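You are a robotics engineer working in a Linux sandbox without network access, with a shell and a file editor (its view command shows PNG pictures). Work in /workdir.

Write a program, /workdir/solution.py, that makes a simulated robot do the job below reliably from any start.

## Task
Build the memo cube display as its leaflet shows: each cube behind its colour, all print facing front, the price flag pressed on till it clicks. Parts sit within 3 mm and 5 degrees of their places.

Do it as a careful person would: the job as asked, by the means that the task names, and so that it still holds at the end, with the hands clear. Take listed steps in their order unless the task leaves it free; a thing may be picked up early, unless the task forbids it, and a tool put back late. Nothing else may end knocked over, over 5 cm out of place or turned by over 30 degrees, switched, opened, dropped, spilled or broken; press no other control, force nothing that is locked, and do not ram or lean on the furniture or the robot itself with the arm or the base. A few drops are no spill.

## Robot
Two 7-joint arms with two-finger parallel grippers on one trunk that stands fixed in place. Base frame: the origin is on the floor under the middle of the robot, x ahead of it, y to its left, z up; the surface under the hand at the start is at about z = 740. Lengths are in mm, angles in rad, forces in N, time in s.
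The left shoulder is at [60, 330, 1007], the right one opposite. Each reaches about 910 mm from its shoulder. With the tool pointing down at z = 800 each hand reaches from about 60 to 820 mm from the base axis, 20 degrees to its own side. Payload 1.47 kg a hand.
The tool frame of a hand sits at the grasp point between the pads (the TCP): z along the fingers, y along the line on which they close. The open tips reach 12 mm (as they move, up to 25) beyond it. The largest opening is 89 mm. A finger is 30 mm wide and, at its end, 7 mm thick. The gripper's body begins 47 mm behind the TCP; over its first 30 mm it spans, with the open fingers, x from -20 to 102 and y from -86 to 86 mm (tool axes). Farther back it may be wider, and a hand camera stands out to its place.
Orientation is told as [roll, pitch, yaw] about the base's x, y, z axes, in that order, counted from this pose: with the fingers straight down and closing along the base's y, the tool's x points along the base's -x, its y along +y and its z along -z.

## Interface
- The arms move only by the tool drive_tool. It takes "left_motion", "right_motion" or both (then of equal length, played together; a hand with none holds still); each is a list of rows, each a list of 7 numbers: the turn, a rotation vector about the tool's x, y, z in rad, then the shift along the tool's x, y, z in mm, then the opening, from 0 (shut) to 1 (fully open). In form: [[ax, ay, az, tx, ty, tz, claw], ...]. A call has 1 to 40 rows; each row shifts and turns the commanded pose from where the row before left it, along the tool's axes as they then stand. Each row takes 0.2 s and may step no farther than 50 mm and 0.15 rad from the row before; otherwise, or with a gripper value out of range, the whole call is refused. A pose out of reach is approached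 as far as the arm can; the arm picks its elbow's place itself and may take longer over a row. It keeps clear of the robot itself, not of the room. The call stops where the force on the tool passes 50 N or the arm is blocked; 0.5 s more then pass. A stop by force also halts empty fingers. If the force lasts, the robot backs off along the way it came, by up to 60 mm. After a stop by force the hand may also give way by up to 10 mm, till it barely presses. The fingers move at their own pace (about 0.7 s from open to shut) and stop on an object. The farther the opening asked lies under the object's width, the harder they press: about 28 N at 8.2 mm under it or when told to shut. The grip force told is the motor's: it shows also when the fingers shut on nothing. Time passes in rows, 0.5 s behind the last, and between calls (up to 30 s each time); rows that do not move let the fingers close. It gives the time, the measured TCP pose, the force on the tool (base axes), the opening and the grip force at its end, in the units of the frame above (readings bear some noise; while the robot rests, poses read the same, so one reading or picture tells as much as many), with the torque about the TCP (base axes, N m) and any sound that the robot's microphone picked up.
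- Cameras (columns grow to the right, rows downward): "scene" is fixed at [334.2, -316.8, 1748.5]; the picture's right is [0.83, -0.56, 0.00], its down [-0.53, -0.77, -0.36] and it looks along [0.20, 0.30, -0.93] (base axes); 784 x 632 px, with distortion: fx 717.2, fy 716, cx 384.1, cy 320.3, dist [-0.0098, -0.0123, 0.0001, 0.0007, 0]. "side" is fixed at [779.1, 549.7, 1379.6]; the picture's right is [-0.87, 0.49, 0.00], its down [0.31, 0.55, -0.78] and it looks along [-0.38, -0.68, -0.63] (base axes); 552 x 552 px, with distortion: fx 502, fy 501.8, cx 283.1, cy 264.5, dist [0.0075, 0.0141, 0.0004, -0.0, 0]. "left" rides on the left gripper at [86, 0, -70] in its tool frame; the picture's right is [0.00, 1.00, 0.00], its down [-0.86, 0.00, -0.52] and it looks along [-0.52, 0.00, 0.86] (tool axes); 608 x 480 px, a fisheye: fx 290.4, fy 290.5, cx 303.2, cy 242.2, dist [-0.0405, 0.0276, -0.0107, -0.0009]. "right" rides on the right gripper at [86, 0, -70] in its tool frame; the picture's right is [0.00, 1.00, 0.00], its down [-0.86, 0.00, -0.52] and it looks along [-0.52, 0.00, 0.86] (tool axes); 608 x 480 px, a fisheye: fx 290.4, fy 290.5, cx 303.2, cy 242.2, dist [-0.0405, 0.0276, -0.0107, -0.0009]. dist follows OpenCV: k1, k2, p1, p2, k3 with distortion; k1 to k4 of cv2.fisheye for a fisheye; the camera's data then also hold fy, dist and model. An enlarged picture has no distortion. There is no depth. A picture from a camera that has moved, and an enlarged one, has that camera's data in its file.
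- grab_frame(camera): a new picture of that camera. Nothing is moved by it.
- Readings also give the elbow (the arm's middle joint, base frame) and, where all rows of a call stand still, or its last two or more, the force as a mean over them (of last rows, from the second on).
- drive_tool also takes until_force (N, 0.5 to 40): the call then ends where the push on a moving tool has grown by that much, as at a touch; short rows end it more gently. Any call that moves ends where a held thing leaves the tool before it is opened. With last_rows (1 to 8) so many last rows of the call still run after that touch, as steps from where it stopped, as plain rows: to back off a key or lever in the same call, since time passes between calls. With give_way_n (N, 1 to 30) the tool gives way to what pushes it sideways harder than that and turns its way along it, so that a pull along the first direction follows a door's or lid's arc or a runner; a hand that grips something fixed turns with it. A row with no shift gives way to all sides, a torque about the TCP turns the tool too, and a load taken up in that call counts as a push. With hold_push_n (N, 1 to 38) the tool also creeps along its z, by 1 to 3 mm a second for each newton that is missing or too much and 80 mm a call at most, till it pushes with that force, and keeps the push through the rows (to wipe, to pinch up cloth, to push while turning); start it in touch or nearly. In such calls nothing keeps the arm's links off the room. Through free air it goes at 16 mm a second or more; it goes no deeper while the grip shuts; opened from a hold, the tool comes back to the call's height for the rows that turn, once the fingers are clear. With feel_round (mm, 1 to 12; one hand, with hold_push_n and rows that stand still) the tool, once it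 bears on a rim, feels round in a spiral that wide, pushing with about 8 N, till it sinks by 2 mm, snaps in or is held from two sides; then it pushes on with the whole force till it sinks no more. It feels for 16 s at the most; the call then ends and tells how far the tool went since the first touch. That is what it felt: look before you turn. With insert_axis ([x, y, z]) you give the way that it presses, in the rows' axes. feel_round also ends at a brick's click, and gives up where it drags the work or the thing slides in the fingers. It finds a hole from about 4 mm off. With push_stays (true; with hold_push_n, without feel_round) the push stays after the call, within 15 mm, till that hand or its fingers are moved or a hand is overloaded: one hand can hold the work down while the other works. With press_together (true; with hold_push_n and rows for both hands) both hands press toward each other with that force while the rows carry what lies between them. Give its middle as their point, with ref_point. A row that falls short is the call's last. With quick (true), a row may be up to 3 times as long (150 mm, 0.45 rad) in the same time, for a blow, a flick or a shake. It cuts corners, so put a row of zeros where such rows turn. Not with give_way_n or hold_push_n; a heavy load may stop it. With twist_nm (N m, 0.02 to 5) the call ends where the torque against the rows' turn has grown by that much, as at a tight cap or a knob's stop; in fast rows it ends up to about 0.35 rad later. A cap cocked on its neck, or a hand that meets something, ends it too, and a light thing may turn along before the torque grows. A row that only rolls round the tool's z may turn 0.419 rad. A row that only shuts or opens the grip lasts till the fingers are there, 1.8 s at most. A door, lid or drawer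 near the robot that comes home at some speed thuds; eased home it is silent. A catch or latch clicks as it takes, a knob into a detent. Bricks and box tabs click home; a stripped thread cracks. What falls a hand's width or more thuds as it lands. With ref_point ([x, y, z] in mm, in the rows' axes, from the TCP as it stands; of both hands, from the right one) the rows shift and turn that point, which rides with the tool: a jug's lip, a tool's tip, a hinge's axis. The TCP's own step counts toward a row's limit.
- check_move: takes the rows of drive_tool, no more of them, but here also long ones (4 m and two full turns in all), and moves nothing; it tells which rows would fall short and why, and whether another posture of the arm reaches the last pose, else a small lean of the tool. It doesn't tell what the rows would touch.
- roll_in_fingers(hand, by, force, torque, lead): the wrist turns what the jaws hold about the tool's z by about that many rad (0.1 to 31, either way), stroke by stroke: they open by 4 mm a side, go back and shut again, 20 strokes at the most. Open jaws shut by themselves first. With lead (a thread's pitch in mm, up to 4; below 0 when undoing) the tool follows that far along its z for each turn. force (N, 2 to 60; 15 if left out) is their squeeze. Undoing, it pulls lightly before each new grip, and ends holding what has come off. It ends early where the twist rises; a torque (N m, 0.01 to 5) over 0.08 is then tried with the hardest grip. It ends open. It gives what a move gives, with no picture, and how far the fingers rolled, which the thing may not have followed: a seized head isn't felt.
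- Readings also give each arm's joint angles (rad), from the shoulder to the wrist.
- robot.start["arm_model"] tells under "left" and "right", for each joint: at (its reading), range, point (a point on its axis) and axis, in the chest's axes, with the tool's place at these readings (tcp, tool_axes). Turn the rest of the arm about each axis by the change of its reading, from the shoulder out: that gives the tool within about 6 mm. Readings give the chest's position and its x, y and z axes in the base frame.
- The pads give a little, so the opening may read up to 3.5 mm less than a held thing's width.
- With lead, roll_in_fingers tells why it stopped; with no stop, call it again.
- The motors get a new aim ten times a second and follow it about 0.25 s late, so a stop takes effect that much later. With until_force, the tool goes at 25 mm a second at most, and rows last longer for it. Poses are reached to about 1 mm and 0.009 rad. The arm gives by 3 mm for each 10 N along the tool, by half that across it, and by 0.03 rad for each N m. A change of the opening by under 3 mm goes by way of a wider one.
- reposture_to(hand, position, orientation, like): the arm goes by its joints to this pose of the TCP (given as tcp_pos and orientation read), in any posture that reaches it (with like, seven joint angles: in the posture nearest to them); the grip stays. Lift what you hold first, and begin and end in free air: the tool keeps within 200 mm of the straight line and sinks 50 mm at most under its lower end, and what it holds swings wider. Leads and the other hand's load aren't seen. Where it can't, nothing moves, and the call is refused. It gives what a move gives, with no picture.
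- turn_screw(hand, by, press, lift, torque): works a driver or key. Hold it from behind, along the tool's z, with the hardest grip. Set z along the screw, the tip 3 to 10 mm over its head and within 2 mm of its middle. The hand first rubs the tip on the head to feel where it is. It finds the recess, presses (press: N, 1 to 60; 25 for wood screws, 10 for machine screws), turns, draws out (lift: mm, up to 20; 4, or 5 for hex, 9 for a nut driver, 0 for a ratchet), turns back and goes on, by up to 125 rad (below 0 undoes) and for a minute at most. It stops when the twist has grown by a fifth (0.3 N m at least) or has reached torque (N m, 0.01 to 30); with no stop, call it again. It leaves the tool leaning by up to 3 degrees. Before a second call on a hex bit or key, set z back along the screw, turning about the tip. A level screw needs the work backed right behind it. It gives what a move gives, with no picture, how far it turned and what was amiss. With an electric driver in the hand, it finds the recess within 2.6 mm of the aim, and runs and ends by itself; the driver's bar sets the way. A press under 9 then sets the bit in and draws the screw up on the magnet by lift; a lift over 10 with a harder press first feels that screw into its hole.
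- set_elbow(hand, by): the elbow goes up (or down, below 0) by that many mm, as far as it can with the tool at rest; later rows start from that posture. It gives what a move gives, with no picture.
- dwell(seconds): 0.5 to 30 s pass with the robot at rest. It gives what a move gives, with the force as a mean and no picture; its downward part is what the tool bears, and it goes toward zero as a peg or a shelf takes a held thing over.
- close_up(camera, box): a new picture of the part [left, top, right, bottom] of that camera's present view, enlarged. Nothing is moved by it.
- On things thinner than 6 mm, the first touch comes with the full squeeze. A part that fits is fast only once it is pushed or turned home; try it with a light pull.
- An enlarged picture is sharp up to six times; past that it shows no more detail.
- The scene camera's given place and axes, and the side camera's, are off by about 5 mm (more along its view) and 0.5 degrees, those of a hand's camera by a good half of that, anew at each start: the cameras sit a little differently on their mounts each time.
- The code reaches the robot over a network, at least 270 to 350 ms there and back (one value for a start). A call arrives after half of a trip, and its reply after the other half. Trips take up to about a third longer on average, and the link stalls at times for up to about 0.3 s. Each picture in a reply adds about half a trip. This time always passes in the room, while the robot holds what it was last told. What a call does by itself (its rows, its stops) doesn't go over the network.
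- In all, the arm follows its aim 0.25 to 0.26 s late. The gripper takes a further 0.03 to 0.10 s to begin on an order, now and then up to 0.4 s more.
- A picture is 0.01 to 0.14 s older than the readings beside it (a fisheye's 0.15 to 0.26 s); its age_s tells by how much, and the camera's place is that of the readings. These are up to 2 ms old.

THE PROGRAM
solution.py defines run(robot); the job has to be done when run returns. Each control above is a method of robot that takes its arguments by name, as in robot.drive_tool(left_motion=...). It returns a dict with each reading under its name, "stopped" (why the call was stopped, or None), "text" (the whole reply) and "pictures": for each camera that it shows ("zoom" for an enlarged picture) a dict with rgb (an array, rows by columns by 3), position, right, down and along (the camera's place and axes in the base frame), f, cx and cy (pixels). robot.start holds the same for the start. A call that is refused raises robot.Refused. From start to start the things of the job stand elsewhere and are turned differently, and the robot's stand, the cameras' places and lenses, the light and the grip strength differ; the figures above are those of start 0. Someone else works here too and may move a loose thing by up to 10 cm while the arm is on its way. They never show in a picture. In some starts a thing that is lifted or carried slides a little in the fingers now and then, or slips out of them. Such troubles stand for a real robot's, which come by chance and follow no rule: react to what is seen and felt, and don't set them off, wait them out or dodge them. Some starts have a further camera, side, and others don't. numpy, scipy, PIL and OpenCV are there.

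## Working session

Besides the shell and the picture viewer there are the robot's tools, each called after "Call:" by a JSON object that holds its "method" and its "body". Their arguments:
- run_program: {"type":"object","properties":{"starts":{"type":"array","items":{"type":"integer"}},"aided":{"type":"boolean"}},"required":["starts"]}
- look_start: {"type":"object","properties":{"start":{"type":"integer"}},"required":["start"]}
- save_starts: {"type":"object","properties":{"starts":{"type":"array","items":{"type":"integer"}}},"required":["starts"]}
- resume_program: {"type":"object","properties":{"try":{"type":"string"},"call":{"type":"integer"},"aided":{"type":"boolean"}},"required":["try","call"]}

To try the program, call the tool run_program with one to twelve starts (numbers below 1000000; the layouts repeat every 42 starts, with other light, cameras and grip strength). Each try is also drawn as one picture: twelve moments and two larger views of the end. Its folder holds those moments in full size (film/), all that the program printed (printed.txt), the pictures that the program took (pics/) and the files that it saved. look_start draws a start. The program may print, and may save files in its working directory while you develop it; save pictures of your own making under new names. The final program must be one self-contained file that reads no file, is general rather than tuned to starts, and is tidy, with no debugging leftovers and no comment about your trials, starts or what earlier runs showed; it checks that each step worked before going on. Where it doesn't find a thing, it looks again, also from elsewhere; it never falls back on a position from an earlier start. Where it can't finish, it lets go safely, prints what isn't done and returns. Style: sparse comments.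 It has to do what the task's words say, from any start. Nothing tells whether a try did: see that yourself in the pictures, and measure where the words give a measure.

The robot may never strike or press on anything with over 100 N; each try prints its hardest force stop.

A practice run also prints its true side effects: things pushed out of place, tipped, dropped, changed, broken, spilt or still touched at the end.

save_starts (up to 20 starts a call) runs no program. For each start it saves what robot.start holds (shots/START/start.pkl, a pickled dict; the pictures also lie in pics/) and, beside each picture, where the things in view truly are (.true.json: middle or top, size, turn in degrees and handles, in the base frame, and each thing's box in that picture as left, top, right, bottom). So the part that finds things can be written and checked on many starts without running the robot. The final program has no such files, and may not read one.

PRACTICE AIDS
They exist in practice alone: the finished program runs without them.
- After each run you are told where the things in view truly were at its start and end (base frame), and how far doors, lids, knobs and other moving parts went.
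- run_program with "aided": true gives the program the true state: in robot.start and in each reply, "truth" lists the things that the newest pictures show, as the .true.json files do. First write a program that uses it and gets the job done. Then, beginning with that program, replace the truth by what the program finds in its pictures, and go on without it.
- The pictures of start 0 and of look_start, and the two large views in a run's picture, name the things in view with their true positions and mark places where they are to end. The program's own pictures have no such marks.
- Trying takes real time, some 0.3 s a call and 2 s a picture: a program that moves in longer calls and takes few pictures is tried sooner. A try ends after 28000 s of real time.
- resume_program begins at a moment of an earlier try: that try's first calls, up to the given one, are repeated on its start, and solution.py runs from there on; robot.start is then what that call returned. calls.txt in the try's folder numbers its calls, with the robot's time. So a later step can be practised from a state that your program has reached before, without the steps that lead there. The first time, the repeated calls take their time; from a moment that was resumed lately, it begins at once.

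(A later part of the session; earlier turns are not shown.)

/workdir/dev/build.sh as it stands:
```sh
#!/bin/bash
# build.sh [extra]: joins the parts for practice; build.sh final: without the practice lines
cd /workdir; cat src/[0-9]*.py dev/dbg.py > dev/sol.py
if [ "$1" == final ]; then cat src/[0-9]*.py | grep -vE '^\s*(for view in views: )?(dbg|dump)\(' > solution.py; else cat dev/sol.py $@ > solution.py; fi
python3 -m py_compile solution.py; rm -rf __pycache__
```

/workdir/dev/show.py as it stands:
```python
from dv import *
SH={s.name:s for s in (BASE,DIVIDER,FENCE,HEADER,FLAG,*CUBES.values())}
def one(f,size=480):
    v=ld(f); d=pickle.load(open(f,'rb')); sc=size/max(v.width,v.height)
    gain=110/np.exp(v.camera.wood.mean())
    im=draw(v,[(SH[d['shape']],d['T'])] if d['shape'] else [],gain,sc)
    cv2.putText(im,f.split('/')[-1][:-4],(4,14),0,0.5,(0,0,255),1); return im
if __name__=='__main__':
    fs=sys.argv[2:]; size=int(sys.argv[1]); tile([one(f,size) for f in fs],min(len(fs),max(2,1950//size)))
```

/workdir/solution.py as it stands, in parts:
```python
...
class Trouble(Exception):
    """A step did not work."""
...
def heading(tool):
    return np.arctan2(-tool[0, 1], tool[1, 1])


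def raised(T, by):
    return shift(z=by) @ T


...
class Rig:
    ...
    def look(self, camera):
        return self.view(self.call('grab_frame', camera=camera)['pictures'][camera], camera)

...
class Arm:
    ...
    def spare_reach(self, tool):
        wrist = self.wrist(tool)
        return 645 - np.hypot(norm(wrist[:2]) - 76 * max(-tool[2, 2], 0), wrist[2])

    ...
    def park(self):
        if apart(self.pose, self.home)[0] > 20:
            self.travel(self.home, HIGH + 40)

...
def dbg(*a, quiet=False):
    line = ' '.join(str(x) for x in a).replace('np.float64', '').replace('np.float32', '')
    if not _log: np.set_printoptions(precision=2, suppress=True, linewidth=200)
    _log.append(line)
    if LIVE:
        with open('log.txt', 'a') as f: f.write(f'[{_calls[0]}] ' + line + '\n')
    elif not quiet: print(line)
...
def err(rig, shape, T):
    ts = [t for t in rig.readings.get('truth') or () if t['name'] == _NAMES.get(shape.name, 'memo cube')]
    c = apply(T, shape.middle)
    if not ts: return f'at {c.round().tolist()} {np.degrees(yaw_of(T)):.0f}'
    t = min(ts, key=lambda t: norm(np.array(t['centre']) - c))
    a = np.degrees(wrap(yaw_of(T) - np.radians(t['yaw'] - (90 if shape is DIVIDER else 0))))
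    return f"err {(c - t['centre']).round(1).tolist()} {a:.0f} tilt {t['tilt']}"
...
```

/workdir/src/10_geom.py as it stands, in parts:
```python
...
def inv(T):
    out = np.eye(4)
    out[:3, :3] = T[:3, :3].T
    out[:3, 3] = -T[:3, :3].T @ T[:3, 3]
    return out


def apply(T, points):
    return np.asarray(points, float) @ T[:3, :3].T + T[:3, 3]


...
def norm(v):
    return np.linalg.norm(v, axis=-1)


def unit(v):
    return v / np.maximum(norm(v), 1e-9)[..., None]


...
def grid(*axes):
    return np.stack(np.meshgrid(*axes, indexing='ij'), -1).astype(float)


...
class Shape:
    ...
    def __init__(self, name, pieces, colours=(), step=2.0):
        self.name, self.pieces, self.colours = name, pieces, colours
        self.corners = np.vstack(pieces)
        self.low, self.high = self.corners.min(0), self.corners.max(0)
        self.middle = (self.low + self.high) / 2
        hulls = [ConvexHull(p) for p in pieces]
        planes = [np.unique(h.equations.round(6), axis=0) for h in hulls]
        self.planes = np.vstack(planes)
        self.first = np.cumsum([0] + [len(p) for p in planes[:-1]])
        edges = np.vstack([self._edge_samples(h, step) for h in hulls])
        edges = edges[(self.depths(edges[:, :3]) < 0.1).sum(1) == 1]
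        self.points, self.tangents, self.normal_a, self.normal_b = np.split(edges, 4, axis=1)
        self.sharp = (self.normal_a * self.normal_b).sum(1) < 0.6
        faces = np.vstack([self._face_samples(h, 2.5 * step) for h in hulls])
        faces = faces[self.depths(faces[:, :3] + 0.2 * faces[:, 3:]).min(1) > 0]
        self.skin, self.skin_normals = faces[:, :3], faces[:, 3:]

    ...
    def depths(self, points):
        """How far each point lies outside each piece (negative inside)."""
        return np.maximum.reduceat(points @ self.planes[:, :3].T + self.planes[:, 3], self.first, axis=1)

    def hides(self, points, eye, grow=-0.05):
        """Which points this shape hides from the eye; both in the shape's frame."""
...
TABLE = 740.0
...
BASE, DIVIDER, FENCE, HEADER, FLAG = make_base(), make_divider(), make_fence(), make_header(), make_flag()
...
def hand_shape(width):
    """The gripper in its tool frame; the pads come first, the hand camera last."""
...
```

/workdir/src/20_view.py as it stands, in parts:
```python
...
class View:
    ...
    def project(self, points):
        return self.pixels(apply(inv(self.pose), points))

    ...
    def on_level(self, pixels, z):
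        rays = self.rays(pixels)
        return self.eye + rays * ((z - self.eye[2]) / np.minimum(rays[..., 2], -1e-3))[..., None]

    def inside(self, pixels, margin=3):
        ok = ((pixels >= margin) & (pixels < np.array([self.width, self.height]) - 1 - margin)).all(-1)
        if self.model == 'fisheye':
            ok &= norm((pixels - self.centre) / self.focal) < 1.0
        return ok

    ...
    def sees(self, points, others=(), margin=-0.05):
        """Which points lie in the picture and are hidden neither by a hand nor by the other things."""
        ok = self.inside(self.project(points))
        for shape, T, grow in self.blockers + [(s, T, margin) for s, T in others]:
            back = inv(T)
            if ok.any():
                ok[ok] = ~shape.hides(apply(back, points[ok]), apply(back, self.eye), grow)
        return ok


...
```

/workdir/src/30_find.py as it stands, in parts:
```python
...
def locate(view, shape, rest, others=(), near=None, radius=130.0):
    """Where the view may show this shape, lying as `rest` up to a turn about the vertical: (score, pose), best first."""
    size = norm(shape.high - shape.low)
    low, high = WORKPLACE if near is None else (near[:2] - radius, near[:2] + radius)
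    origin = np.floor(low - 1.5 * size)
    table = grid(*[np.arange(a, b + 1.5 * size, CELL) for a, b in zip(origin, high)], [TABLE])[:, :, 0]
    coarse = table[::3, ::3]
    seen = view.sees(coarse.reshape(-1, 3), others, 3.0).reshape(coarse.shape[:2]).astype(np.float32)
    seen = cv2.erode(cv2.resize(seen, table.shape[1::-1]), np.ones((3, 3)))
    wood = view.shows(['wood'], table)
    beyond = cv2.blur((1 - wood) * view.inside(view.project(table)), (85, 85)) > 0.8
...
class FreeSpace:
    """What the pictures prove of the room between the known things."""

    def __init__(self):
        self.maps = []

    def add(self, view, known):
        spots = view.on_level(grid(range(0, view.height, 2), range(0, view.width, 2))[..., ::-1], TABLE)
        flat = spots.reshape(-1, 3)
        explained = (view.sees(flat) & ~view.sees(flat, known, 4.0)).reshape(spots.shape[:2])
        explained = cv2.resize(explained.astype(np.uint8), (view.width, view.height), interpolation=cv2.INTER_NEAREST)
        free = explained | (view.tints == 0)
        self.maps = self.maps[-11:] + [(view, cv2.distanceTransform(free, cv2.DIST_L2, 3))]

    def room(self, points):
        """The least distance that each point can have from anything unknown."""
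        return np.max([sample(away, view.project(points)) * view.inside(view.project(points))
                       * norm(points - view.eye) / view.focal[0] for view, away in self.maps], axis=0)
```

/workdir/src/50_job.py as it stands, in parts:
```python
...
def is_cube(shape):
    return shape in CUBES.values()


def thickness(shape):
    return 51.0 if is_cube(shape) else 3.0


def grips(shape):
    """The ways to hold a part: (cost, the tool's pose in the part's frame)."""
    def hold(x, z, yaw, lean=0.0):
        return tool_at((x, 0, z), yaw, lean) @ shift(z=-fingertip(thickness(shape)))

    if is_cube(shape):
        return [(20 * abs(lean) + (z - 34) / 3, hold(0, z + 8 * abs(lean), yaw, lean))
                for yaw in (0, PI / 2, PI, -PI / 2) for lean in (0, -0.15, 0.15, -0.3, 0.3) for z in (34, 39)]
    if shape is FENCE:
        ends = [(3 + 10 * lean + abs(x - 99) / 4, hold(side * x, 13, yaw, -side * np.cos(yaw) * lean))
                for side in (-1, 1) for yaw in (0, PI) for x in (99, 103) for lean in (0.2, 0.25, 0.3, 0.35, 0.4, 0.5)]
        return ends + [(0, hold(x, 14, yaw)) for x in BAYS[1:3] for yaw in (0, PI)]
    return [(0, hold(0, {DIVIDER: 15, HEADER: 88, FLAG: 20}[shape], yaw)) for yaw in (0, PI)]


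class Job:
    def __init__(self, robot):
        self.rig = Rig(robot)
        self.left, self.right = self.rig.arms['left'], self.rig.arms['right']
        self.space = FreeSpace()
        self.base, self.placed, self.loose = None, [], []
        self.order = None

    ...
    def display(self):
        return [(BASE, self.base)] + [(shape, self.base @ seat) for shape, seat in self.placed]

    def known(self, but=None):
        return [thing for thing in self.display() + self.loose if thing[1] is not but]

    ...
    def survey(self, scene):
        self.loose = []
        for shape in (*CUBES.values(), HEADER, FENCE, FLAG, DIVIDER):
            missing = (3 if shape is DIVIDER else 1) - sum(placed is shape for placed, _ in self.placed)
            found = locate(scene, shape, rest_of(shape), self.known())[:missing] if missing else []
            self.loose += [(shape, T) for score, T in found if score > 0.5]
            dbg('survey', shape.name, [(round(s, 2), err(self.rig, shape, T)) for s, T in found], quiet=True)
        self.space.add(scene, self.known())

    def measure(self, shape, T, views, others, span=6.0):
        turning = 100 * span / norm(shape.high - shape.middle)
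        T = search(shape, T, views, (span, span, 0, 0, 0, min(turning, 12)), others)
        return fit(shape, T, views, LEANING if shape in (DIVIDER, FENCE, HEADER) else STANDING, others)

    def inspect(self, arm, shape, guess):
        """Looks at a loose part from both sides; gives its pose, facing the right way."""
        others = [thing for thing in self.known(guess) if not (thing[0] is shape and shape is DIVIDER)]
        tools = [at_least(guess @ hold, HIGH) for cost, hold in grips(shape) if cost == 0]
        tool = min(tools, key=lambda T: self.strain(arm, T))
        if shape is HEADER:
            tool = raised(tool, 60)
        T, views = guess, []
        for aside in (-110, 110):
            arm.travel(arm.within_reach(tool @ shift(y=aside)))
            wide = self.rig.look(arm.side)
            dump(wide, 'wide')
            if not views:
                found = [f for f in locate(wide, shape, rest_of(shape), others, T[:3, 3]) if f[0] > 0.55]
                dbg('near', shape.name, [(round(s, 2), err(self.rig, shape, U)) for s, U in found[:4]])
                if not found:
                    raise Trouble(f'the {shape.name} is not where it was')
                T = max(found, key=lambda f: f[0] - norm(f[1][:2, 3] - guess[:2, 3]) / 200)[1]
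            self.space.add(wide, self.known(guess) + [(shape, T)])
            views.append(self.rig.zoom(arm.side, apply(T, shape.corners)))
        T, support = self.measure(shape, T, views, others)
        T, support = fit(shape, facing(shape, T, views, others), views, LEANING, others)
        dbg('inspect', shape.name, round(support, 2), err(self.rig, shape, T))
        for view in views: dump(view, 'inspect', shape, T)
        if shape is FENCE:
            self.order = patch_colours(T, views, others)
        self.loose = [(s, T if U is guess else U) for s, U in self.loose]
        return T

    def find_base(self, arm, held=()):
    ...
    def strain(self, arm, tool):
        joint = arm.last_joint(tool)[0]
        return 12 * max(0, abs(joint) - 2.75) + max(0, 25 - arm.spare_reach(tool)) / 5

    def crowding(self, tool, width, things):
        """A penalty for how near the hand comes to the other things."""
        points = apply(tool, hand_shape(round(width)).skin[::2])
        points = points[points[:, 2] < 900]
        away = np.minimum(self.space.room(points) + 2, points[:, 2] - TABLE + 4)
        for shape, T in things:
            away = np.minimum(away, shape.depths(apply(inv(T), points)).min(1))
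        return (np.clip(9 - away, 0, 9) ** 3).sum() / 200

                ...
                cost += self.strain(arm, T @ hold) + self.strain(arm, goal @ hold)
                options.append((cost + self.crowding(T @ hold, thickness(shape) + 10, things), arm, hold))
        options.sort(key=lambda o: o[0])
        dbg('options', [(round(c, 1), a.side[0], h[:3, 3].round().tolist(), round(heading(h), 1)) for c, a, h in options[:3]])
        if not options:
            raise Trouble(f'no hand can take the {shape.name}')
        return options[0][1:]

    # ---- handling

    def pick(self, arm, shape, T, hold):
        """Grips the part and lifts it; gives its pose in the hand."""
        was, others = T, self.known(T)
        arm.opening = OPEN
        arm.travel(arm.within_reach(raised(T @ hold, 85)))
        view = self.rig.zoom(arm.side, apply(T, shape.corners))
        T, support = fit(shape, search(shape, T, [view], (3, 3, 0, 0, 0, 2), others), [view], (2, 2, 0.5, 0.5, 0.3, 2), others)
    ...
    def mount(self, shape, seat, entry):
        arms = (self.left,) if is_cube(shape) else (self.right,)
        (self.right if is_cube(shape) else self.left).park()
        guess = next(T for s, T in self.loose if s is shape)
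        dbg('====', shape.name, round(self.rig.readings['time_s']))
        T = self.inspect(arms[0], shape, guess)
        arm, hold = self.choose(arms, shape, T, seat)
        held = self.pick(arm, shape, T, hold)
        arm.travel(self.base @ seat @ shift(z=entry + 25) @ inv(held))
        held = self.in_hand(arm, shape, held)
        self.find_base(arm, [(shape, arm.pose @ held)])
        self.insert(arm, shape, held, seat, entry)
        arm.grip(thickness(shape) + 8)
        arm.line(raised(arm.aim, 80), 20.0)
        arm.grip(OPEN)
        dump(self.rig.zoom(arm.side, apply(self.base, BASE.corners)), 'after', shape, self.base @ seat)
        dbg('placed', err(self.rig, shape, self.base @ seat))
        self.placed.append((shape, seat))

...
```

```bash
cd /workdir && python3 - <<'E'
j=open('src/50_job.py').read()
j=j.replace('''    return [(0, hold(0, {DIVIDER: 15, HEADER: 88, FLAG: 20}[shape], yaw)) for yaw in (0, PI)]
''','''    depth = {DIVIDER: 14, HEADER: 84, FLAG: 20}[shape]
    return [(20 * abs(lean), hold(0, depth + 16 * abs(lean), yaw, lean))
            for yaw in (0, PI) for lean in (0, -0.15, 0.15, -0.3, 0.3, -0.45, 0.45)]
''')
j=j.replace("for x in (99, 103) for lean in (0.2, 0.25, 0.3, 0.35, 0.4, 0.5)]","for x in (99, 104) for lean in (0.2, 0.3, 0.35, 0.4, 0.5)]")
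old=j[j.index("    def crowding("):j.index("    # ---- handling")]
new='''    def crowding(self, tool, width, things, unknown=True):
        """A penalty for how near the hand comes to the other things."""
        hand = hand_shape(round(width))
        points = apply(tool, np.vstack([hand.skin, hand.points[::2]]))
        points = points[points[:, 2] < 900]
        away = points[:, 2] - TABLE + 5
        if unknown and len(points):
            away = np.minimum(away, self.space.room(points) + 2)
        for shape, T in things:
            local = apply(inv(T), points)
            near = ((local > shape.low - 9) & (local < shape.high + 9)).all(1)
            if near.any():
                away[near] = np.minimum(away[near], shape.depths(local[near]).min(1) + 1)
        return (np.clip(9 - away, 0, 9) ** 3).sum() / 400

    def choose(self, shape, T, seat):
        goal, options = self.base @ seat, []
        for arm, (cost, hold) in itertools.product((self.left, self.right), grips(shape)):
            if abs(hold[1, 1]) > 0.9 and min(arm.spare_reach(raised(U @ hold, 40)) for U in (T, goal)) > 3:
                cost += self.strain(arm, T @ hold) + self.strain(arm, goal @ hold) + (arm is not self.nearest(T))
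                cost += self.crowding(T @ hold, thickness(shape) + 10, self.known(T))
                cost += self.crowding(raised(goal @ hold, 20 * (shape is FENCE)), thickness(shape) + 8, self.display()[1:], False)
                options.append((cost, arm, hold))
        options.sort(key=lambda o: o[0])
        dbg('options', [(round(c, 1), a.side[0], h[:3, 3].round().tolist(), round(heading(h), 1)) for c, a, h in options[:3]])
        if not options:
            raise Trouble(f'no hand can take the {shape.name}')
        return options[0][1:]

    def nearest(self, T):
        return self.left if T[1, 3] > 30 else self.right

    def use(self, arm):
        (self.left if arm is self.right else self.right).park()
        return arm

'''
j=j.replace(old,new)
j=j.replace('''        arms = (self.left,) if is_cube(shape) else (self.right,)
        (self.right if is_cube(shape) else self.left).park()
''','')
j=j.replace('''        T = self.inspect(arms[0], shape, guess)
        arm, hold = self.choose(arms, shape, T, seat)
        held = self.pick(arm, shape, T, hold)
''','''        T = self.inspect(self.use(self.nearest(guess)), shape, guess)
        arm, hold = self.choose(shape, T, seat)
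        held = self.pick(self.use(arm), shape, T, hold)
''')
j=j.replace('''        T, views = guess, []
''','''        T, views, wides = guess, [], []
''').replace('''            self.space.add(wide, self.known(guess) + [(shape, T)])
''','''            wides.append(wide)
''').replace('''        self.loose = [(s, T if U is guess else U) for s, U in self.loose]
        return T
''','''        for i, (other, U) in enumerate(self.loose):
            if U is guess:
                self.loose[i] = shape, T
            elif norm(U[:2, 3] - T[:2, 3]) < 130:
                V, support = self.measure(other, U, wides, self.known(U))
                dbg('  neighbour', other.name, round(support, 2), err(self.rig, other, V))
                self.loose[i] = other, V
        self.space = FreeSpace([*wides, self.rig.look('scene')], self.known())
        return T
''').replace("        self.space.add(scene, self.known())\n","").replace("        self.space = FreeSpace()\n","        self.space = None\n")
open('src/50_job.py','w').write(j)
f=open('src/30_find.py').read()
old=f[f.index("    def __init__(self):\n        self.maps"):f.index("    def room(")]
new='''    def __init__(self, views, known):
        self.maps = []
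        for view in views:
            spots = view.on_level(grid(range(0, view.height, 3), range(0, view.width, 3))[..., ::-1], TABLE)
            flat = spots.reshape(-1, 3)
            explained = (view.sees(flat) & ~view.sees(flat, known, 4.0)).reshape(spots.shape[:2]).astype(np.uint8)
            free = cv2.resize(explained, (view.width, view.height), interpolation=cv2.INTER_NEAREST) | (view.tints == 0)
            self.maps.append((view, cv2.distanceTransform(free, cv2.DIST_L2, 3)))

'''
open('src/30_find.py','w').write(f.replace(old,new))
v=open('src/20_view.py').read()
v=v.replace('''            back = inv(T)
            if ok.any():
                ok[ok] = ~shape.hides(apply(back, points[ok]), apply(back, self.eye), grow)
''','''            toward = apply(T, shape.middle) - self.eye
            near = ok & (norm(np.cross(sight, toward)) < shape.radius + 2 * grow)
            if near.any():
                ok[near] = ~shape.hides(apply(inv(T), points[near]), apply(inv(T), self.eye), grow)
''').replace("        ok = self.inside(self.project(points))\n","        ok, sight = self.inside(self.project(points)), unit(points - self.eye)\n")
open('src/20_view.py','w').write(v)
g=open('src/10_geom.py').read()
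g=g.replace("        self.middle = (self.low + self.high) / 2\n","        self.middle, self.radius = (self.low + self.high) / 2, norm(self.high - self.low) / 2\n")
open('src/10_geom.py','w').write(g)
j=open('src/50_job.py').read()
open('src/50_job.py','w').write(j.replace("norm(shape.high - shape.middle)","shape.radius"))
f=open('src/30_find.py').read()
open('src/30_find.py','w').write(f.replace("size = norm(shape.high - shape.low)","size = 2 * shape.radius"))
E
dev/build.sh; python3 -m pyflakes solution.py 2>&1 | head
```

```text
python3.13: No module named pyflakes
```

Call:
{"method": "run_program", "body": {"starts": [0], "aided": true}}

```text
start 0: the program ran to its end; ended at 374 s after 219 calls; force stops 0; side effects: cube yellow is still touched; picture: runs/010_start0/film.png
truly, at the start (base frame, mm): display base middle [488.0, -96.0, 757.0], turned 104.0 degrees; divider middle [621.0, -138.0, 762.0], turned -77.0 degrees; divider middle [630.0, -177.0, 762.0], turned -77.0 degrees; divider middle [639.0, -216.0, 762.0], turned -77.0 degrees; front fence middle [581.0, -393.0, 758.0], turned 159.0 degrees; header board middle [565.0, -435.0, 808.0], turned 159.0 degrees; memo cube middle [710.0, 145.0, 765.0], turned 85.0 degrees; memo cube middle [606.0, 95.0, 765.0], turned -124.0 degrees; memo cube middle [510.0, 209.0, 765.0], turned 12.0 degrees; memo cube middle [474.0, 107.0, 765.0], turned -90.0 degrees; price flag middle [637.0, -303.0, 772.0], turned -69.0 degrees; marker cap middle [505.0, 270.0, 756.0], turned -90.0 degrees; board holder middle [572.0, -415.0, 749.0], turned 159.0 degrees; nib holder middle [575.0, 270.0, 766.0], turned -90.0 degrees; divider holder middle [630.0, -177.0, 748.0], turned -77.0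 degrees; marker cap middle [505.0, 330.0, 756.0], turned -90.0 degrees
truly, at the end (base frame, mm): display base middle [488.0, -96.0, 757.0], turned 104.0 degrees; divider middle [485.0, -39.0, 764.0], turned 105.0 degrees; divider middle [513.0, -147.0, 764.0], turned 104.0 degrees; divider middle [499.0, -93.0, 764.0], turned 105.0 degrees; front fence middle [597.0, -349.0, 758.0], turned 160.0 degrees; header board middle [525.0, -89.0, 825.0], turned 104.0 degrees; memo cube middle [606.0, -21.0, 917.0], turned 95.0 degrees; memo cube middle [606.0, 95.0, 765.0], turned -124.0 degrees; memo cube middle [510.0, 209.0, 765.0], turned 12.0 degrees; memo cube middle [474.0, 107.0, 765.0], turned -90.0 degrees; price flag middle [637.0, -303.0, 772.0], turned -69.0 degrees; divider holder middle [630.0, -179.0, 748.0], turned -77.0 degrees; display leaflet middle [848.0, -122.0, 873.0], turned -91.0 degrees; ink cartridge middle [665.0, 285.0, 803.0], turned -90.0 degrees; nib holder middle [575.0, 270.0, 766.0], turned -90.0 degrees; marker cap middle [505.0, 270.0, 756.0], turned -90.0 degrees
not finished: the left hand did not get to [ 517. -175.  857.]
calls 219 cpu 26
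```

```bash
cd /workdir; grep -v settle runs/010_start0/log.txt | cut -c1-260
```

```text
[5] base tries [(0.95), (0.42)]
[13] cal right [488.  -97.3 738. ] [ -0.04   0.07 104.12] 0.82 [ 0.4 -2.   3. ]
[16] base tries [(0.95), (0.4)]
[24] cal left [489.7 -96.1 739.2] [ -0.12  -0.1  104.03] 0.88 [1.5 1.6 0.5]
[27] scene cal 0.93
[27] survey yellow cube [(0.93, 'err [0.1, -0.6, 0.0] 1 tilt 0')]
[27] survey blue cube [(0.91, 'err [-1.2, -1.4, 0.0] -89 tilt 0')]
[27] survey green cube [(0.87, 'err [1.1, -0.3, -0.0] -1 tilt 0')]
[27] survey pink cube [(0.94, 'err [2.0, 0.3, 0.0] 90 tilt 0')]
[27] survey header [(0.82, 'err [0.0, 0.1, 0.5] 0 tilt 2')]
[27] survey fence [(0.8, 'err [-5.1, 2.5, 0.0] 0 tilt 0')]
[27] survey flag [(0.86, 'err [0.9, 0.1, -0.1] 179 tilt 0')]
[27] survey divider [(0.87, 'err [-3.5, 0.1, 0.5] -178 tilt 0'), (0.82, 'err [6.2, 2.0, 0.5] 179 tilt 0'), (0.8, 'err [-0.4, 0.8, 0.5] -178 tilt 0')]
[27] ==== divider 63
[29] near divider [(0.89, 'err [1.7, 0.6, 0.5] -180 tilt 0'), (0.89, 'err [0.1, -0.1, 0.5] -178 tilt 0'), (0.86, 'err [1.4, 1.1, 0.5] -178 tilt 0')]
[33] facing divider [0.23 0.3 ]
[33] inspect divider 0.57 err [-1.9, -0.6, 1.3] 0 tilt 0
[33]   neighbour flag 0.72 err [-0.2, -1.4, -2.3] -180 tilt 0
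[33]   neighbour divider 0.51 err [-0.4, -1.0, -0.1] 180 tilt 0
[33]   neighbour divider 0.54 err [-0.5, -0.7, 0.3] 180 tilt 0
[34] options [((4.8), 'r', [0.0, 0.0, 39.0], (-0.0)), ((9.7), 'r', [4.0, 0.0, 41.0], (-0.0)), ((17.6), 'r', [-7.0, 0.0, 43.0], (3.1))]
[36] hover 0.94 [-0.22  1.31 -0.05] [-0.65  0.02 -0.26]
[42] grip 2.9 24.8 [-0.3 -0.8 -0.2] [ 0.79  0.53 -0.76] [-0.4  -0.11  0.05]
[45] in hand 0.92 [-0.55 -1.44 -0.45] [ 0.31 -0.04 -0.69] err [1.5, -1.3, 0.6] -1 tilt 1
[46] base 0.87 [-0.33  0.06 -0.19] [-0.09 -0.04 -0.02]
[53] peck (0, 0) 32.5 stopped in row 3 (right hand): the force on the tool changed by as much as was asked; the commanded pose now lies on the row's line, as far along as the tool got [-0.2 -0.3  0.9] [-0.02  0.03  0.06]
[59] peck (0, 0.8) 32.4 stopped in row 3 (right hand): the force on the tool changed by as much as was asked; the commanded pose now lies on the row's line, as far along as the tool got [ 0.4 -0.1  1.2] [-0.01  0.05 -0.01]
[66] peck (0, -0.8) 32.5 stopped in row 3 (right hand): the force on the tool changed by as much as was asked; the commanded pose now lies on the row's line, as far along as the tool got [ 0.9  0.4 -0.1] [-0.04 -0.03  0.03]
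[74] peck (0.8, 0) 23.7 None [0.9 1.2 0.6] [ 0.01 -0.07 -0.05]
[75] down 6.0 stopped in row 14 (right hand): the force on the tool changed by as much as was asked; the commanded pose now lies on the row's line, as far along as the tool got [ 0.2  0.7 -0.3] [ 0.02 -0.05 -0.02] 
[76] down 6.0 stopped in row 5 (right hand): the force on the tool changed by as much as was asked; the commanded pose now lies on the row's line, as far along as the tool got [ 0.3 -0.9  1.1] [ 0.   -0.05 -0.02] 
[77] down 5.6 stopped in row 4 (right hand): the force on the tool changed by as much as was asked; the commanded pose now lies on the row's line, as far along as the tool got [ 0.4 -0.2  0.3] [ 0.01  0.   -0.01] 
[81] placed err [-0.5, -1.7, -4.7] 0 tilt 0
[81] ==== divider 149
[83] near divider [(0.89, 'err [0.4, 1.2, 0.5] -180 tilt 0'), (0.89, 'err [1.9, 0.8, 0.5] -180 tilt 0'), (0.62, 'err [130.1, 101.0, 0.5] -105 tilt 0'), (0.59, 'err [110.3, 53.8, 0.5] -106 tilt 0')]
[87] facing divider [0.27 0.28]
[87] inspect divider 0.57 err [-1.1, 0.1, 1.8] -0 tilt 0
[87]   neighbour flag 0.69 err [-0.4, -1.2, -2.6] -179 tilt 0
[87]   neighbour divider 0.53 err [-0.8, -0.9, 0.3] 180 tilt 0
[88] options [((2.3), 'r', [0.0, 0.0, 39.0], (-0.0)), ((5.8), 'r', [4.0, 0.0, 41.0], (-0.0)), ((16.0), 'r', [-7.0, 0.0, 43.0], (3.1))]
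[90] hover 0.94 [-1.9   1.51 -0.27] [-0.3   0.01 -0.2 ]
[94] grip 2.8 25.1 [-0.1 -0.6  1.3] [ 0.52 -1.11 -1.36] [-0.23  0.17  0.2 ]
[97] in hand 0.96 [-0.74 -1.48 -1.16] [ 0.14 -0.12 -0.74] err [-1.7, -1.4, 0.2] -1 tilt 0
[98] base 0.92 [-0.14  0.08  0.03] [-0.04 -0.01 -0.03]
[104] peck (0, 0) 24.9 None [ 0.7 -1.2  0.2] [0.05 0.01 0.  ]
[105] down 5.2 stopped in row 16 (right hand): the force on the tool changed by as much as was asked; the commanded pose now lies on the row's line, as far along as the tool got [ 0.6 -1.3  0.5] [-0.03 -0.03 -0.02] 
[106] down 5.2 stopped in row 4 (right hand): the force on the tool changed by as much as was asked; the commanded pose now lies on the row's line, as far along as the tool got [-0.5 -0.9  0.7] [-0.05  0.    0.04] 
[107] down 5.2 stopped in row 4 (right hand): the force on the tool changed by as much as was asked; the commanded pose now lies on the row's line, as far along as the tool got [-0.4 -1.4  0.9] [ 0.   -0.02 -0.01] 
[111] placed err [-1.0, -2.0, -4.7] -1 tilt 0
[111] ==== divider 202
[113] near divider [(0.83, 'err [1.9, 0.8, 0.5] -180 tilt 0')]
[117] facing divider [0.29 0.36]
[117] inspect divider 0.54 err [-0.7, -0.3, 1.3] -0 tilt 0
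[118] options [((0.8), 'r', [0.0, 0.0, 39.0], (-0.0)), ((4.1), 'r', [-4.0, 0.0, 41.0], (-0.0)), ((7.5), 'r', [4.0, 0.0, 41.0], (-0.0))]
[120] hover 0.94 [1.12 1.06 0.09] [-0.84  0.01 -0.35]
[124] grip 3.0 24.9 [ 0.   0.4 -0.1] [-0.7  -1.45  0.26] [ 0.    0.   -0.22]
[127] in hand 0.95 [-0.48 -1.13 -0.51] [-0.06 -0.05 -0.32] err [1.8, -1.1, -0.1] -0 tilt 0
[128] base 0.92 [ 0.39 -0.25 -0.17] [-0.05  0.    0.  ]
[132] peck (0, 0) 31.3 stopped in row 5 (right hand): the force on the tool changed by as much as was asked; the commanded pose now lies on the row's line, as far along as the tool got [-0.7  0.   0.1] [ 0.01  0.03 -0.06]
[136] peck (0, 0.8) 32.9 stopped in row 4 (right hand): the force on the tool changed by as much as was asked; the commanded pose now lies on the row's line, as far along as the tool got [-0.8 -1.1  1. ] [ 0.01  0.09 -0.01]
[139] peck (0, -0.8) 32.7 stopped in row 4 (right hand): the force on the tool changed by as much as was asked; the commanded pose now lies on the row's line, as far along as the tool got [-0.3  0.2  0.2] [0.03 0.01 0.01]
[145] peck (0.8, 0) 31.3 stopped in row 5 (right hand): the force on the tool changed by as much as was asked; the commanded pose now lies on the row's line, as far along as the tool got [2.3 2.5 0.8] [ 0.01 -0.03 -0.03]
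[149] peck (-0.8, 0) 32.7 stopped in row 3 (right hand): the force on the tool changed by as much as was asked; the commanded pose now lies on the row's line, as far along as the tool got [-0.7 -1.3 -0.5] [-0.03 -0.03 -0.02]
[155] peck (0, 1.6) 32.8 stopped in row 4 (right hand): the force on the tool changed by as much as was asked; the commanded pose now lies on the row's line, as far along as the tool got [ 0.1  0.6 -0.6] [0.03 0.01 0.04]
[159] peck (0, -1.6) 32.8 stopped in row 4 (right hand): the force on the tool changed by as much as was asked; the commanded pose now lies on the row's line, as far along as the tool got [ 0.5  0.3 -2.3] [ 0.02 -0.02 -0.01]
[168] peck (1.6, 0) 24.6 None [-0.1 -0.6  0.2] [ 0.02  0.   -0.03]
[169] down 5.8 stopped in row 17 (right hand): the force on the tool changed by as much as was asked; the commanded pose now lies on the row's line, as far along as the tool got [-0.6 -1.5  1.2] [-0.06  0.04  0.04] 
[170] down 5.8 stopped in row 4 (right hand): the force on the tool changed by as much as was asked; the commanded pose now lies on the row's line, as far along as the tool got [-0.7  0.2  0.4] [-0.02  0.06  0.  ] 
[171] down 5.7 stopped in row 4 (right hand): the force on the tool changed by as much as was asked; the commanded pose now lies on the row's line, as far along as the tool got [-0.4 -0.1  0.6] [0.01 0.   0.02] 
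[175] placed err [-0.4, -1.7, -4.9] 0 tilt 0
[175] ==== fence 295
[177] near fence [(0.71, 'err [0.6, 0.0, 0.0] 0 tilt 0')]
[181] facing fence [0.26 0.2 ]
[181] inspect fence 0.46 err [-1.2, -1.9, 0.9] -0 tilt 0
[181] patches (0, 1, 2, 3) [[0.3700000047683716, 0.5400000214576721, 0.23999999463558197, 0.46000000834465027], [0.6399999856948853, 0.28999999165534973, 0.28999999165534973, 0.5], [0.46000000834465027, 0.4300000071525574, 0.1899999976158142, 0.490000009536743
[181]   neighbour header 0.6 err [-1.2, -0.9, -0.0] -0 tilt 2
[181]   neighbour flag 0.8 err [0.1, -1.3, -2.6] -179 tilt 0
[182] options [((9.3), 'r', [-111.0, 0.0, 37.0], (-0.0)), ((11.0), 'r', [-108.0, 0.0, 36.0], (-0.0)), ((12.8), 'r', [-106.0, 0.0, 37.0], (-0.0))]
[184] hover 0.87 [-1.19 -1.01 -0.03] [ 0.12 -0.01  0.01]
[188] grip 3.2 24.9 [-0.2 -0.4  0. ] [ 0.47 -0.56  1.66] [ 0.22  0.23 -0.2 ]
[191] in hand 0.0 [ 0.01  0.83 -0.01] [-0.07 -0.   -0.58] err [-72.6, 260.3, 51.2] -57 tilt 0
[192] base 0.93 [0.49 0.71 0.4 ] [-0.   -0.1   0.02]
[195] peck (0, 0) 19.3 None [ 1. -1.  2.] [-0.04 -0.01  0.  ]
[196] down 19.3 stopped in row 3 (right hand): the force on the tool changed by as much as was asked; the commanded pose now lies on the row's line, as far along as the tool got [-0.5  0.2  0.4] [-0.04  0.    0.01] 
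[200] placed err [-73.4, 261.1, 3.1] -56 tilt 0
[200] ==== yellow cube 338
[203] near yellow cube [(0.91, 'err [0.2, -1.1, 0.0] 2 tilt 0')]
[207] facing yellow cube [-0.24 -0.36 -0.51 -0.34]
[207] inspect yellow cube 0.81 err [-0.5, -0.3, -3.1] -1 tilt 0
[207]   neighbour blue cube 0.76 err [-0.8, -1.7, -2.5] -90 tilt 0
[208] options [((8.9), 'l', [0.0, 0.0, 57.0], (-0.0)), ((9.8), 'l', [0.0, 0.0, 62.0], (-0.0)), ((15.7), 'l', [0.0, 0.0, 62.0], (3.1))]
[210] hover 1.0 [ 0.43  1.   -0.33] [ 1.02 -0.16 -0.03]
[214] grip 51.0 27.5 [-1.   0.7  1.2] [-0.55  1.41  0.9 ] [-0.4   0.   -0.05]
[216] travel short left [ 517. -175.  857.] ((203.0091891654675), (0.17369165932738745)) -0.35 [ 3.06 -1.18 -1.62  1.09 -1.19  1.71 -0.47] None
[217] travel short left [ 517. -175.  857.] ((202.60204912590683), (0.1697771509334492)) -0.33 [ 3.06 -1.2  -1.58  1.09 -1.23  1.72 -0.46] None
[218] travel short left [ 517. -175.  857.] ((199.98420160361363), (0.16171891942237915)) -0.32 [ 3.06 -1.2  -1.59  1.09 -1.22  1.72 -0.45] None
[219] travel short left [ 517. -175.  857.] ((197.70628887102913), (0.16171891942237915)) -0.32 [ 3.06 -1.2  -1.59  1.1  -1.22  1.72 -0.44] None
```

View /workdir/runs/010_start0/film.png

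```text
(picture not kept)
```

```bash
cd /workdir && sed -n 180,193p runs/010_start0/calls.txt | cut -c1-200; ls runs/010_start0/ | grep -E "v1[789]"; python3 dev/show.py 480 runs/010_start0/v17[7-9]* runs/010_start0/v18* runs/010_start0/v19*
```

```text
180 307.8 s grab_frame
181 308.3 s close_up
182 309.0 s grab_frame
183 311.7 s drive_tool
184 312.1 s close_up
185 313.5 s drive_tool
186 314.6 s drive_tool
187 318.1 s drive_tool
188 319.3 s drive_tool
189 321.1 s drive_tool
190 325.9 s drive_tool
191 326.2 s close_up
192 326.7 s close_up
193 328.4 s drive_tool
v175_025_after.pkl
v177_026_wide.pkl
v180_027_wide.pkl
v181_028_inspect.pkl
v181_029_inspect.pkl
v184_030_hover.pkl
v191_031_held.pkl
v192_032_base.pkl
```

View /workdir/out/a.png

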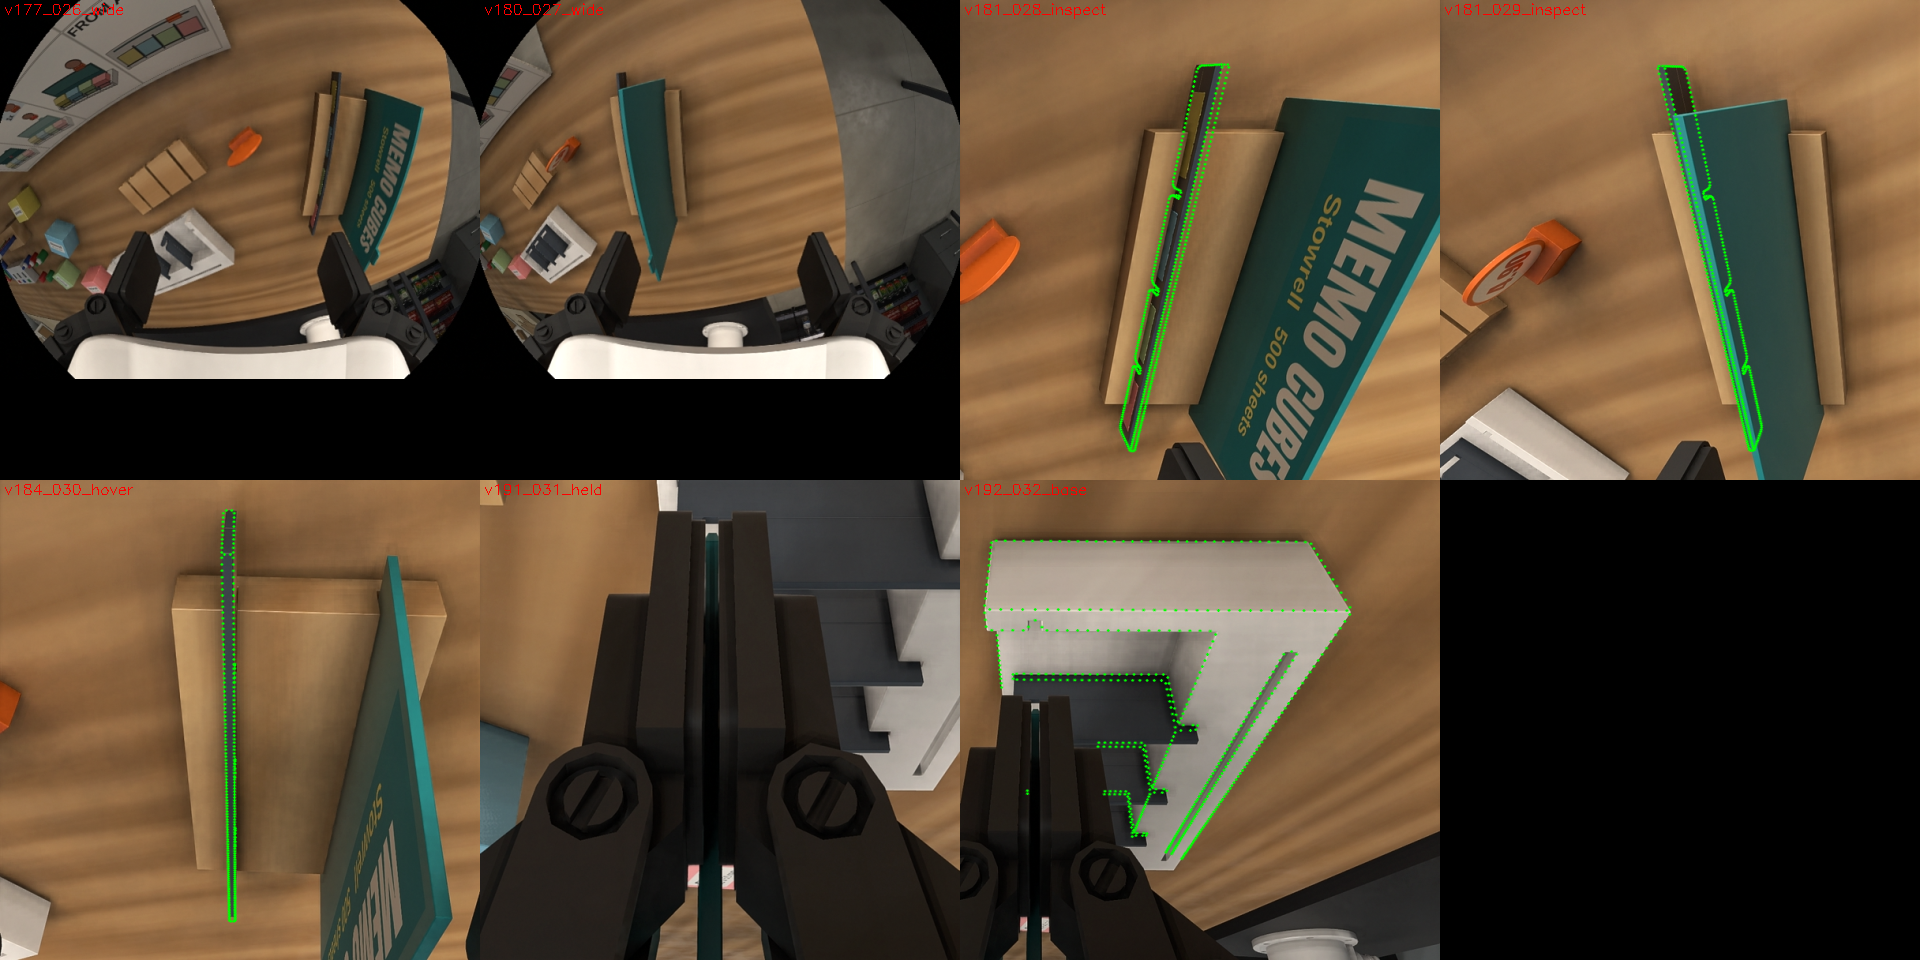

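```bash
cd /workdir && grep -E "settle|peck" runs/010_start0/log.txt | cut -c1-70 | sed -n 1,62p
```

```text
[37]   settle [ 0.5   0.08 -8.96] [ 2.1 -4.6  2. ]
[38]   settle [-0.44  0.74 -0.96] [0.4 7.3 1. ]
[39]   settle [ 0.65 -0.16  1.04] [-4.6 -2.1 -0. ]
[40]   settle [-0.98 -0.52 -0.36] [ 7.3 -0.4 -0. ]
[47]   settle [-0.23 -0.46 -0.66] [-3.8  3.8  2.1]
[48]   settle [0.44 0.26 0.23] [ 4.3 -3.4 -5.9]
[49]   settle [0.76 1.17 0.43] [ 4.3 -3.4  3.1]
[50]   settle [-0.04 -0.47  0.04] [-4.3  1.6  4.1]
[51]   settle [ 0.12 -0.46  0.04] [-3.8 -0.3 -6.9]
[52]   settle [ 0.62  0.34 -0.16] [-3.8 -0.3 -4.9]
[53] peck (0, 0) 32.5 stopped in row 3 (right hand): the force on the 
[54]   settle [-0.65  0.15 -0.17] [2.  9.4 2.1]
[55]   settle [0.44 0.26 0.13] [ 4.8 -5.3  2.1]
[56]   settle [-0.84 -0.04 -0.36] [-5.2  1.3 -6.9]
[57]   settle [0.76 0.94 0.03] [ 4.3 -3.4  2.1]
[58]   settle [-0.15 -0.46  0.04] [-3.3  1.9  2.1]
[59] peck (0, 0.8) 32.4 stopped in row 3 (right hand): the force on th
[60]   settle [ 0.18 -0.4   0.14] [-3.   0.9  4.1]
[61]   settle [ 0.48 -0.2   0.23] [ 4.5 -4.3 -5.9]
[62]   settle [-0.88  0.21 -0.06] [-2.8 -0.1  4.1]
[63]   settle [ 0.37 -0.71 -0.16] [-3.   0.9 -6.9]
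[64]   settle [ 0.39  0.51 -1.08] [9.8 3.2 4.1]
[65]   settle [0.13 0.12 0.02] [10.   2.2  4.1]
[66] peck (0, -0.8) 32.5 stopped in row 3 (right hand): the force on t
[67]   settle [-0.26  0.39 -0.06] [-2.5 -1.   4.1]
[68]   settle [ 0.34 -0.3   0.14] [-2.1  1.1 -4.9]
[69]   settle [-0.55 -0.39  0.84] [-2.1  1.1  4.1]
[70]   settle [ 0.09  0.47 -0.26] [-2.8 -0.1 -4.9]
[71]   settle [ 0.57 -1.03 -0.47] [ 4.5 -4.4  2.1]
[72]   settle [0.27 0.67 0.03] [ 4.5 -4.4  4.1]
[73]   settle [-0.43 -0.23 -0.37] [ 4.5 -4.4  2.1]
[74] peck (0.8, 0) 23.7 None [0.9 1.2 0.6] [ 0.01 -0.07 -0.05]
[91]   settle [ 1.11  1.86 -8.46] [-2.3 -3.6 -5.5]
[92]   settle [-0.22 -0.52  0.64] [3.5 2.8 3.5]
[99]   settle [1.6  0.74 1.29] [-2.8 -0.2 -7. ]
[100]   settle [-0.8   0.13 -0.13] [6.4 0.1 4. ]
[101]   settle [-0.62  0.32 -0.41] [-8.2  0.5  3. ]
[102]   settle [ 0.62  0.02 -0.52] [ 4.   1.6 -5. ]
[103]   settle [ 0.24 -0.03  0.08] [ 0.1 -3.6 -0. ]
[104] peck (0, 0) 24.9 None [ 0.7 -1.2  0.2] [0.05 0.01 0.  ]
[121]   settle [ -0.76   1.15 -11.44] [ 0.4 -2.   4.1]
[122]   settle [0.8  0.04 0.76] [ 0.   0.  -3.9]
[129]   settle [ 0.31  0.47 -0.36] [2.6 1.  0.1]
[130]   settle [-0.13 -0.83 -0.16] [ 2.3  2.  -0.9]
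[131]   settle [-0.35 -0.07  0.04] [-3.7 -2.7  0.1]
[132] peck (0, 0) 31.3 stopped in row 5 (right hand): the force on the
[133]   settle [ 0.82 -0.06 -0.46] [-0.1  3.4  0.1]
[134]   settle [-0.86  0.72  0.55] [-0.6  5.4  0.1]
[135]   settle [-0.26 -0.05  0.24] [-0.  -4.8  0.1]
[136] peck (0, 0.8) 32.9 stopped in row 4 (right hand): the force on t
[137]   settle [-0.19  0.29 -0.35] [-0.1  3.4  0.1]
[138]   settle [-0.09  0.19 -0.25] [-0.1  3.4  0.1]
[139] peck (0, -0.8) 32.7 stopped in row 4 (right hand): the force on 
[140]   settle [ 0.1  -1.21  0.14] [0.7 0.5 0.1]
[141]   settle [-0.2   0.59 -0.16] [0.7 0.5 0.1]
[142]   settle [-0.1   0.49 -0.06] [0.7 0.5 0.1]
[143]   settle [ 0.   -1.01 -0.06] [0.7 0.5 0.1]
[144]   settle [ 0.6   0.09 -0.16] [0.7 0.5 0.1]
[145] peck (0.8, 0) 31.3 stopped in row 5 (right hand): the force on t
[146]   settle [1.   0.29 0.03] [ 0.2 -5.8  2.1]
[147]   settle [-0.29 -0.91 -0.17] [5.5 1.8 2.1]
[148]   settle [ 0.05  0.18 -0.06] [ 0.  -4.8 -6.9]
```

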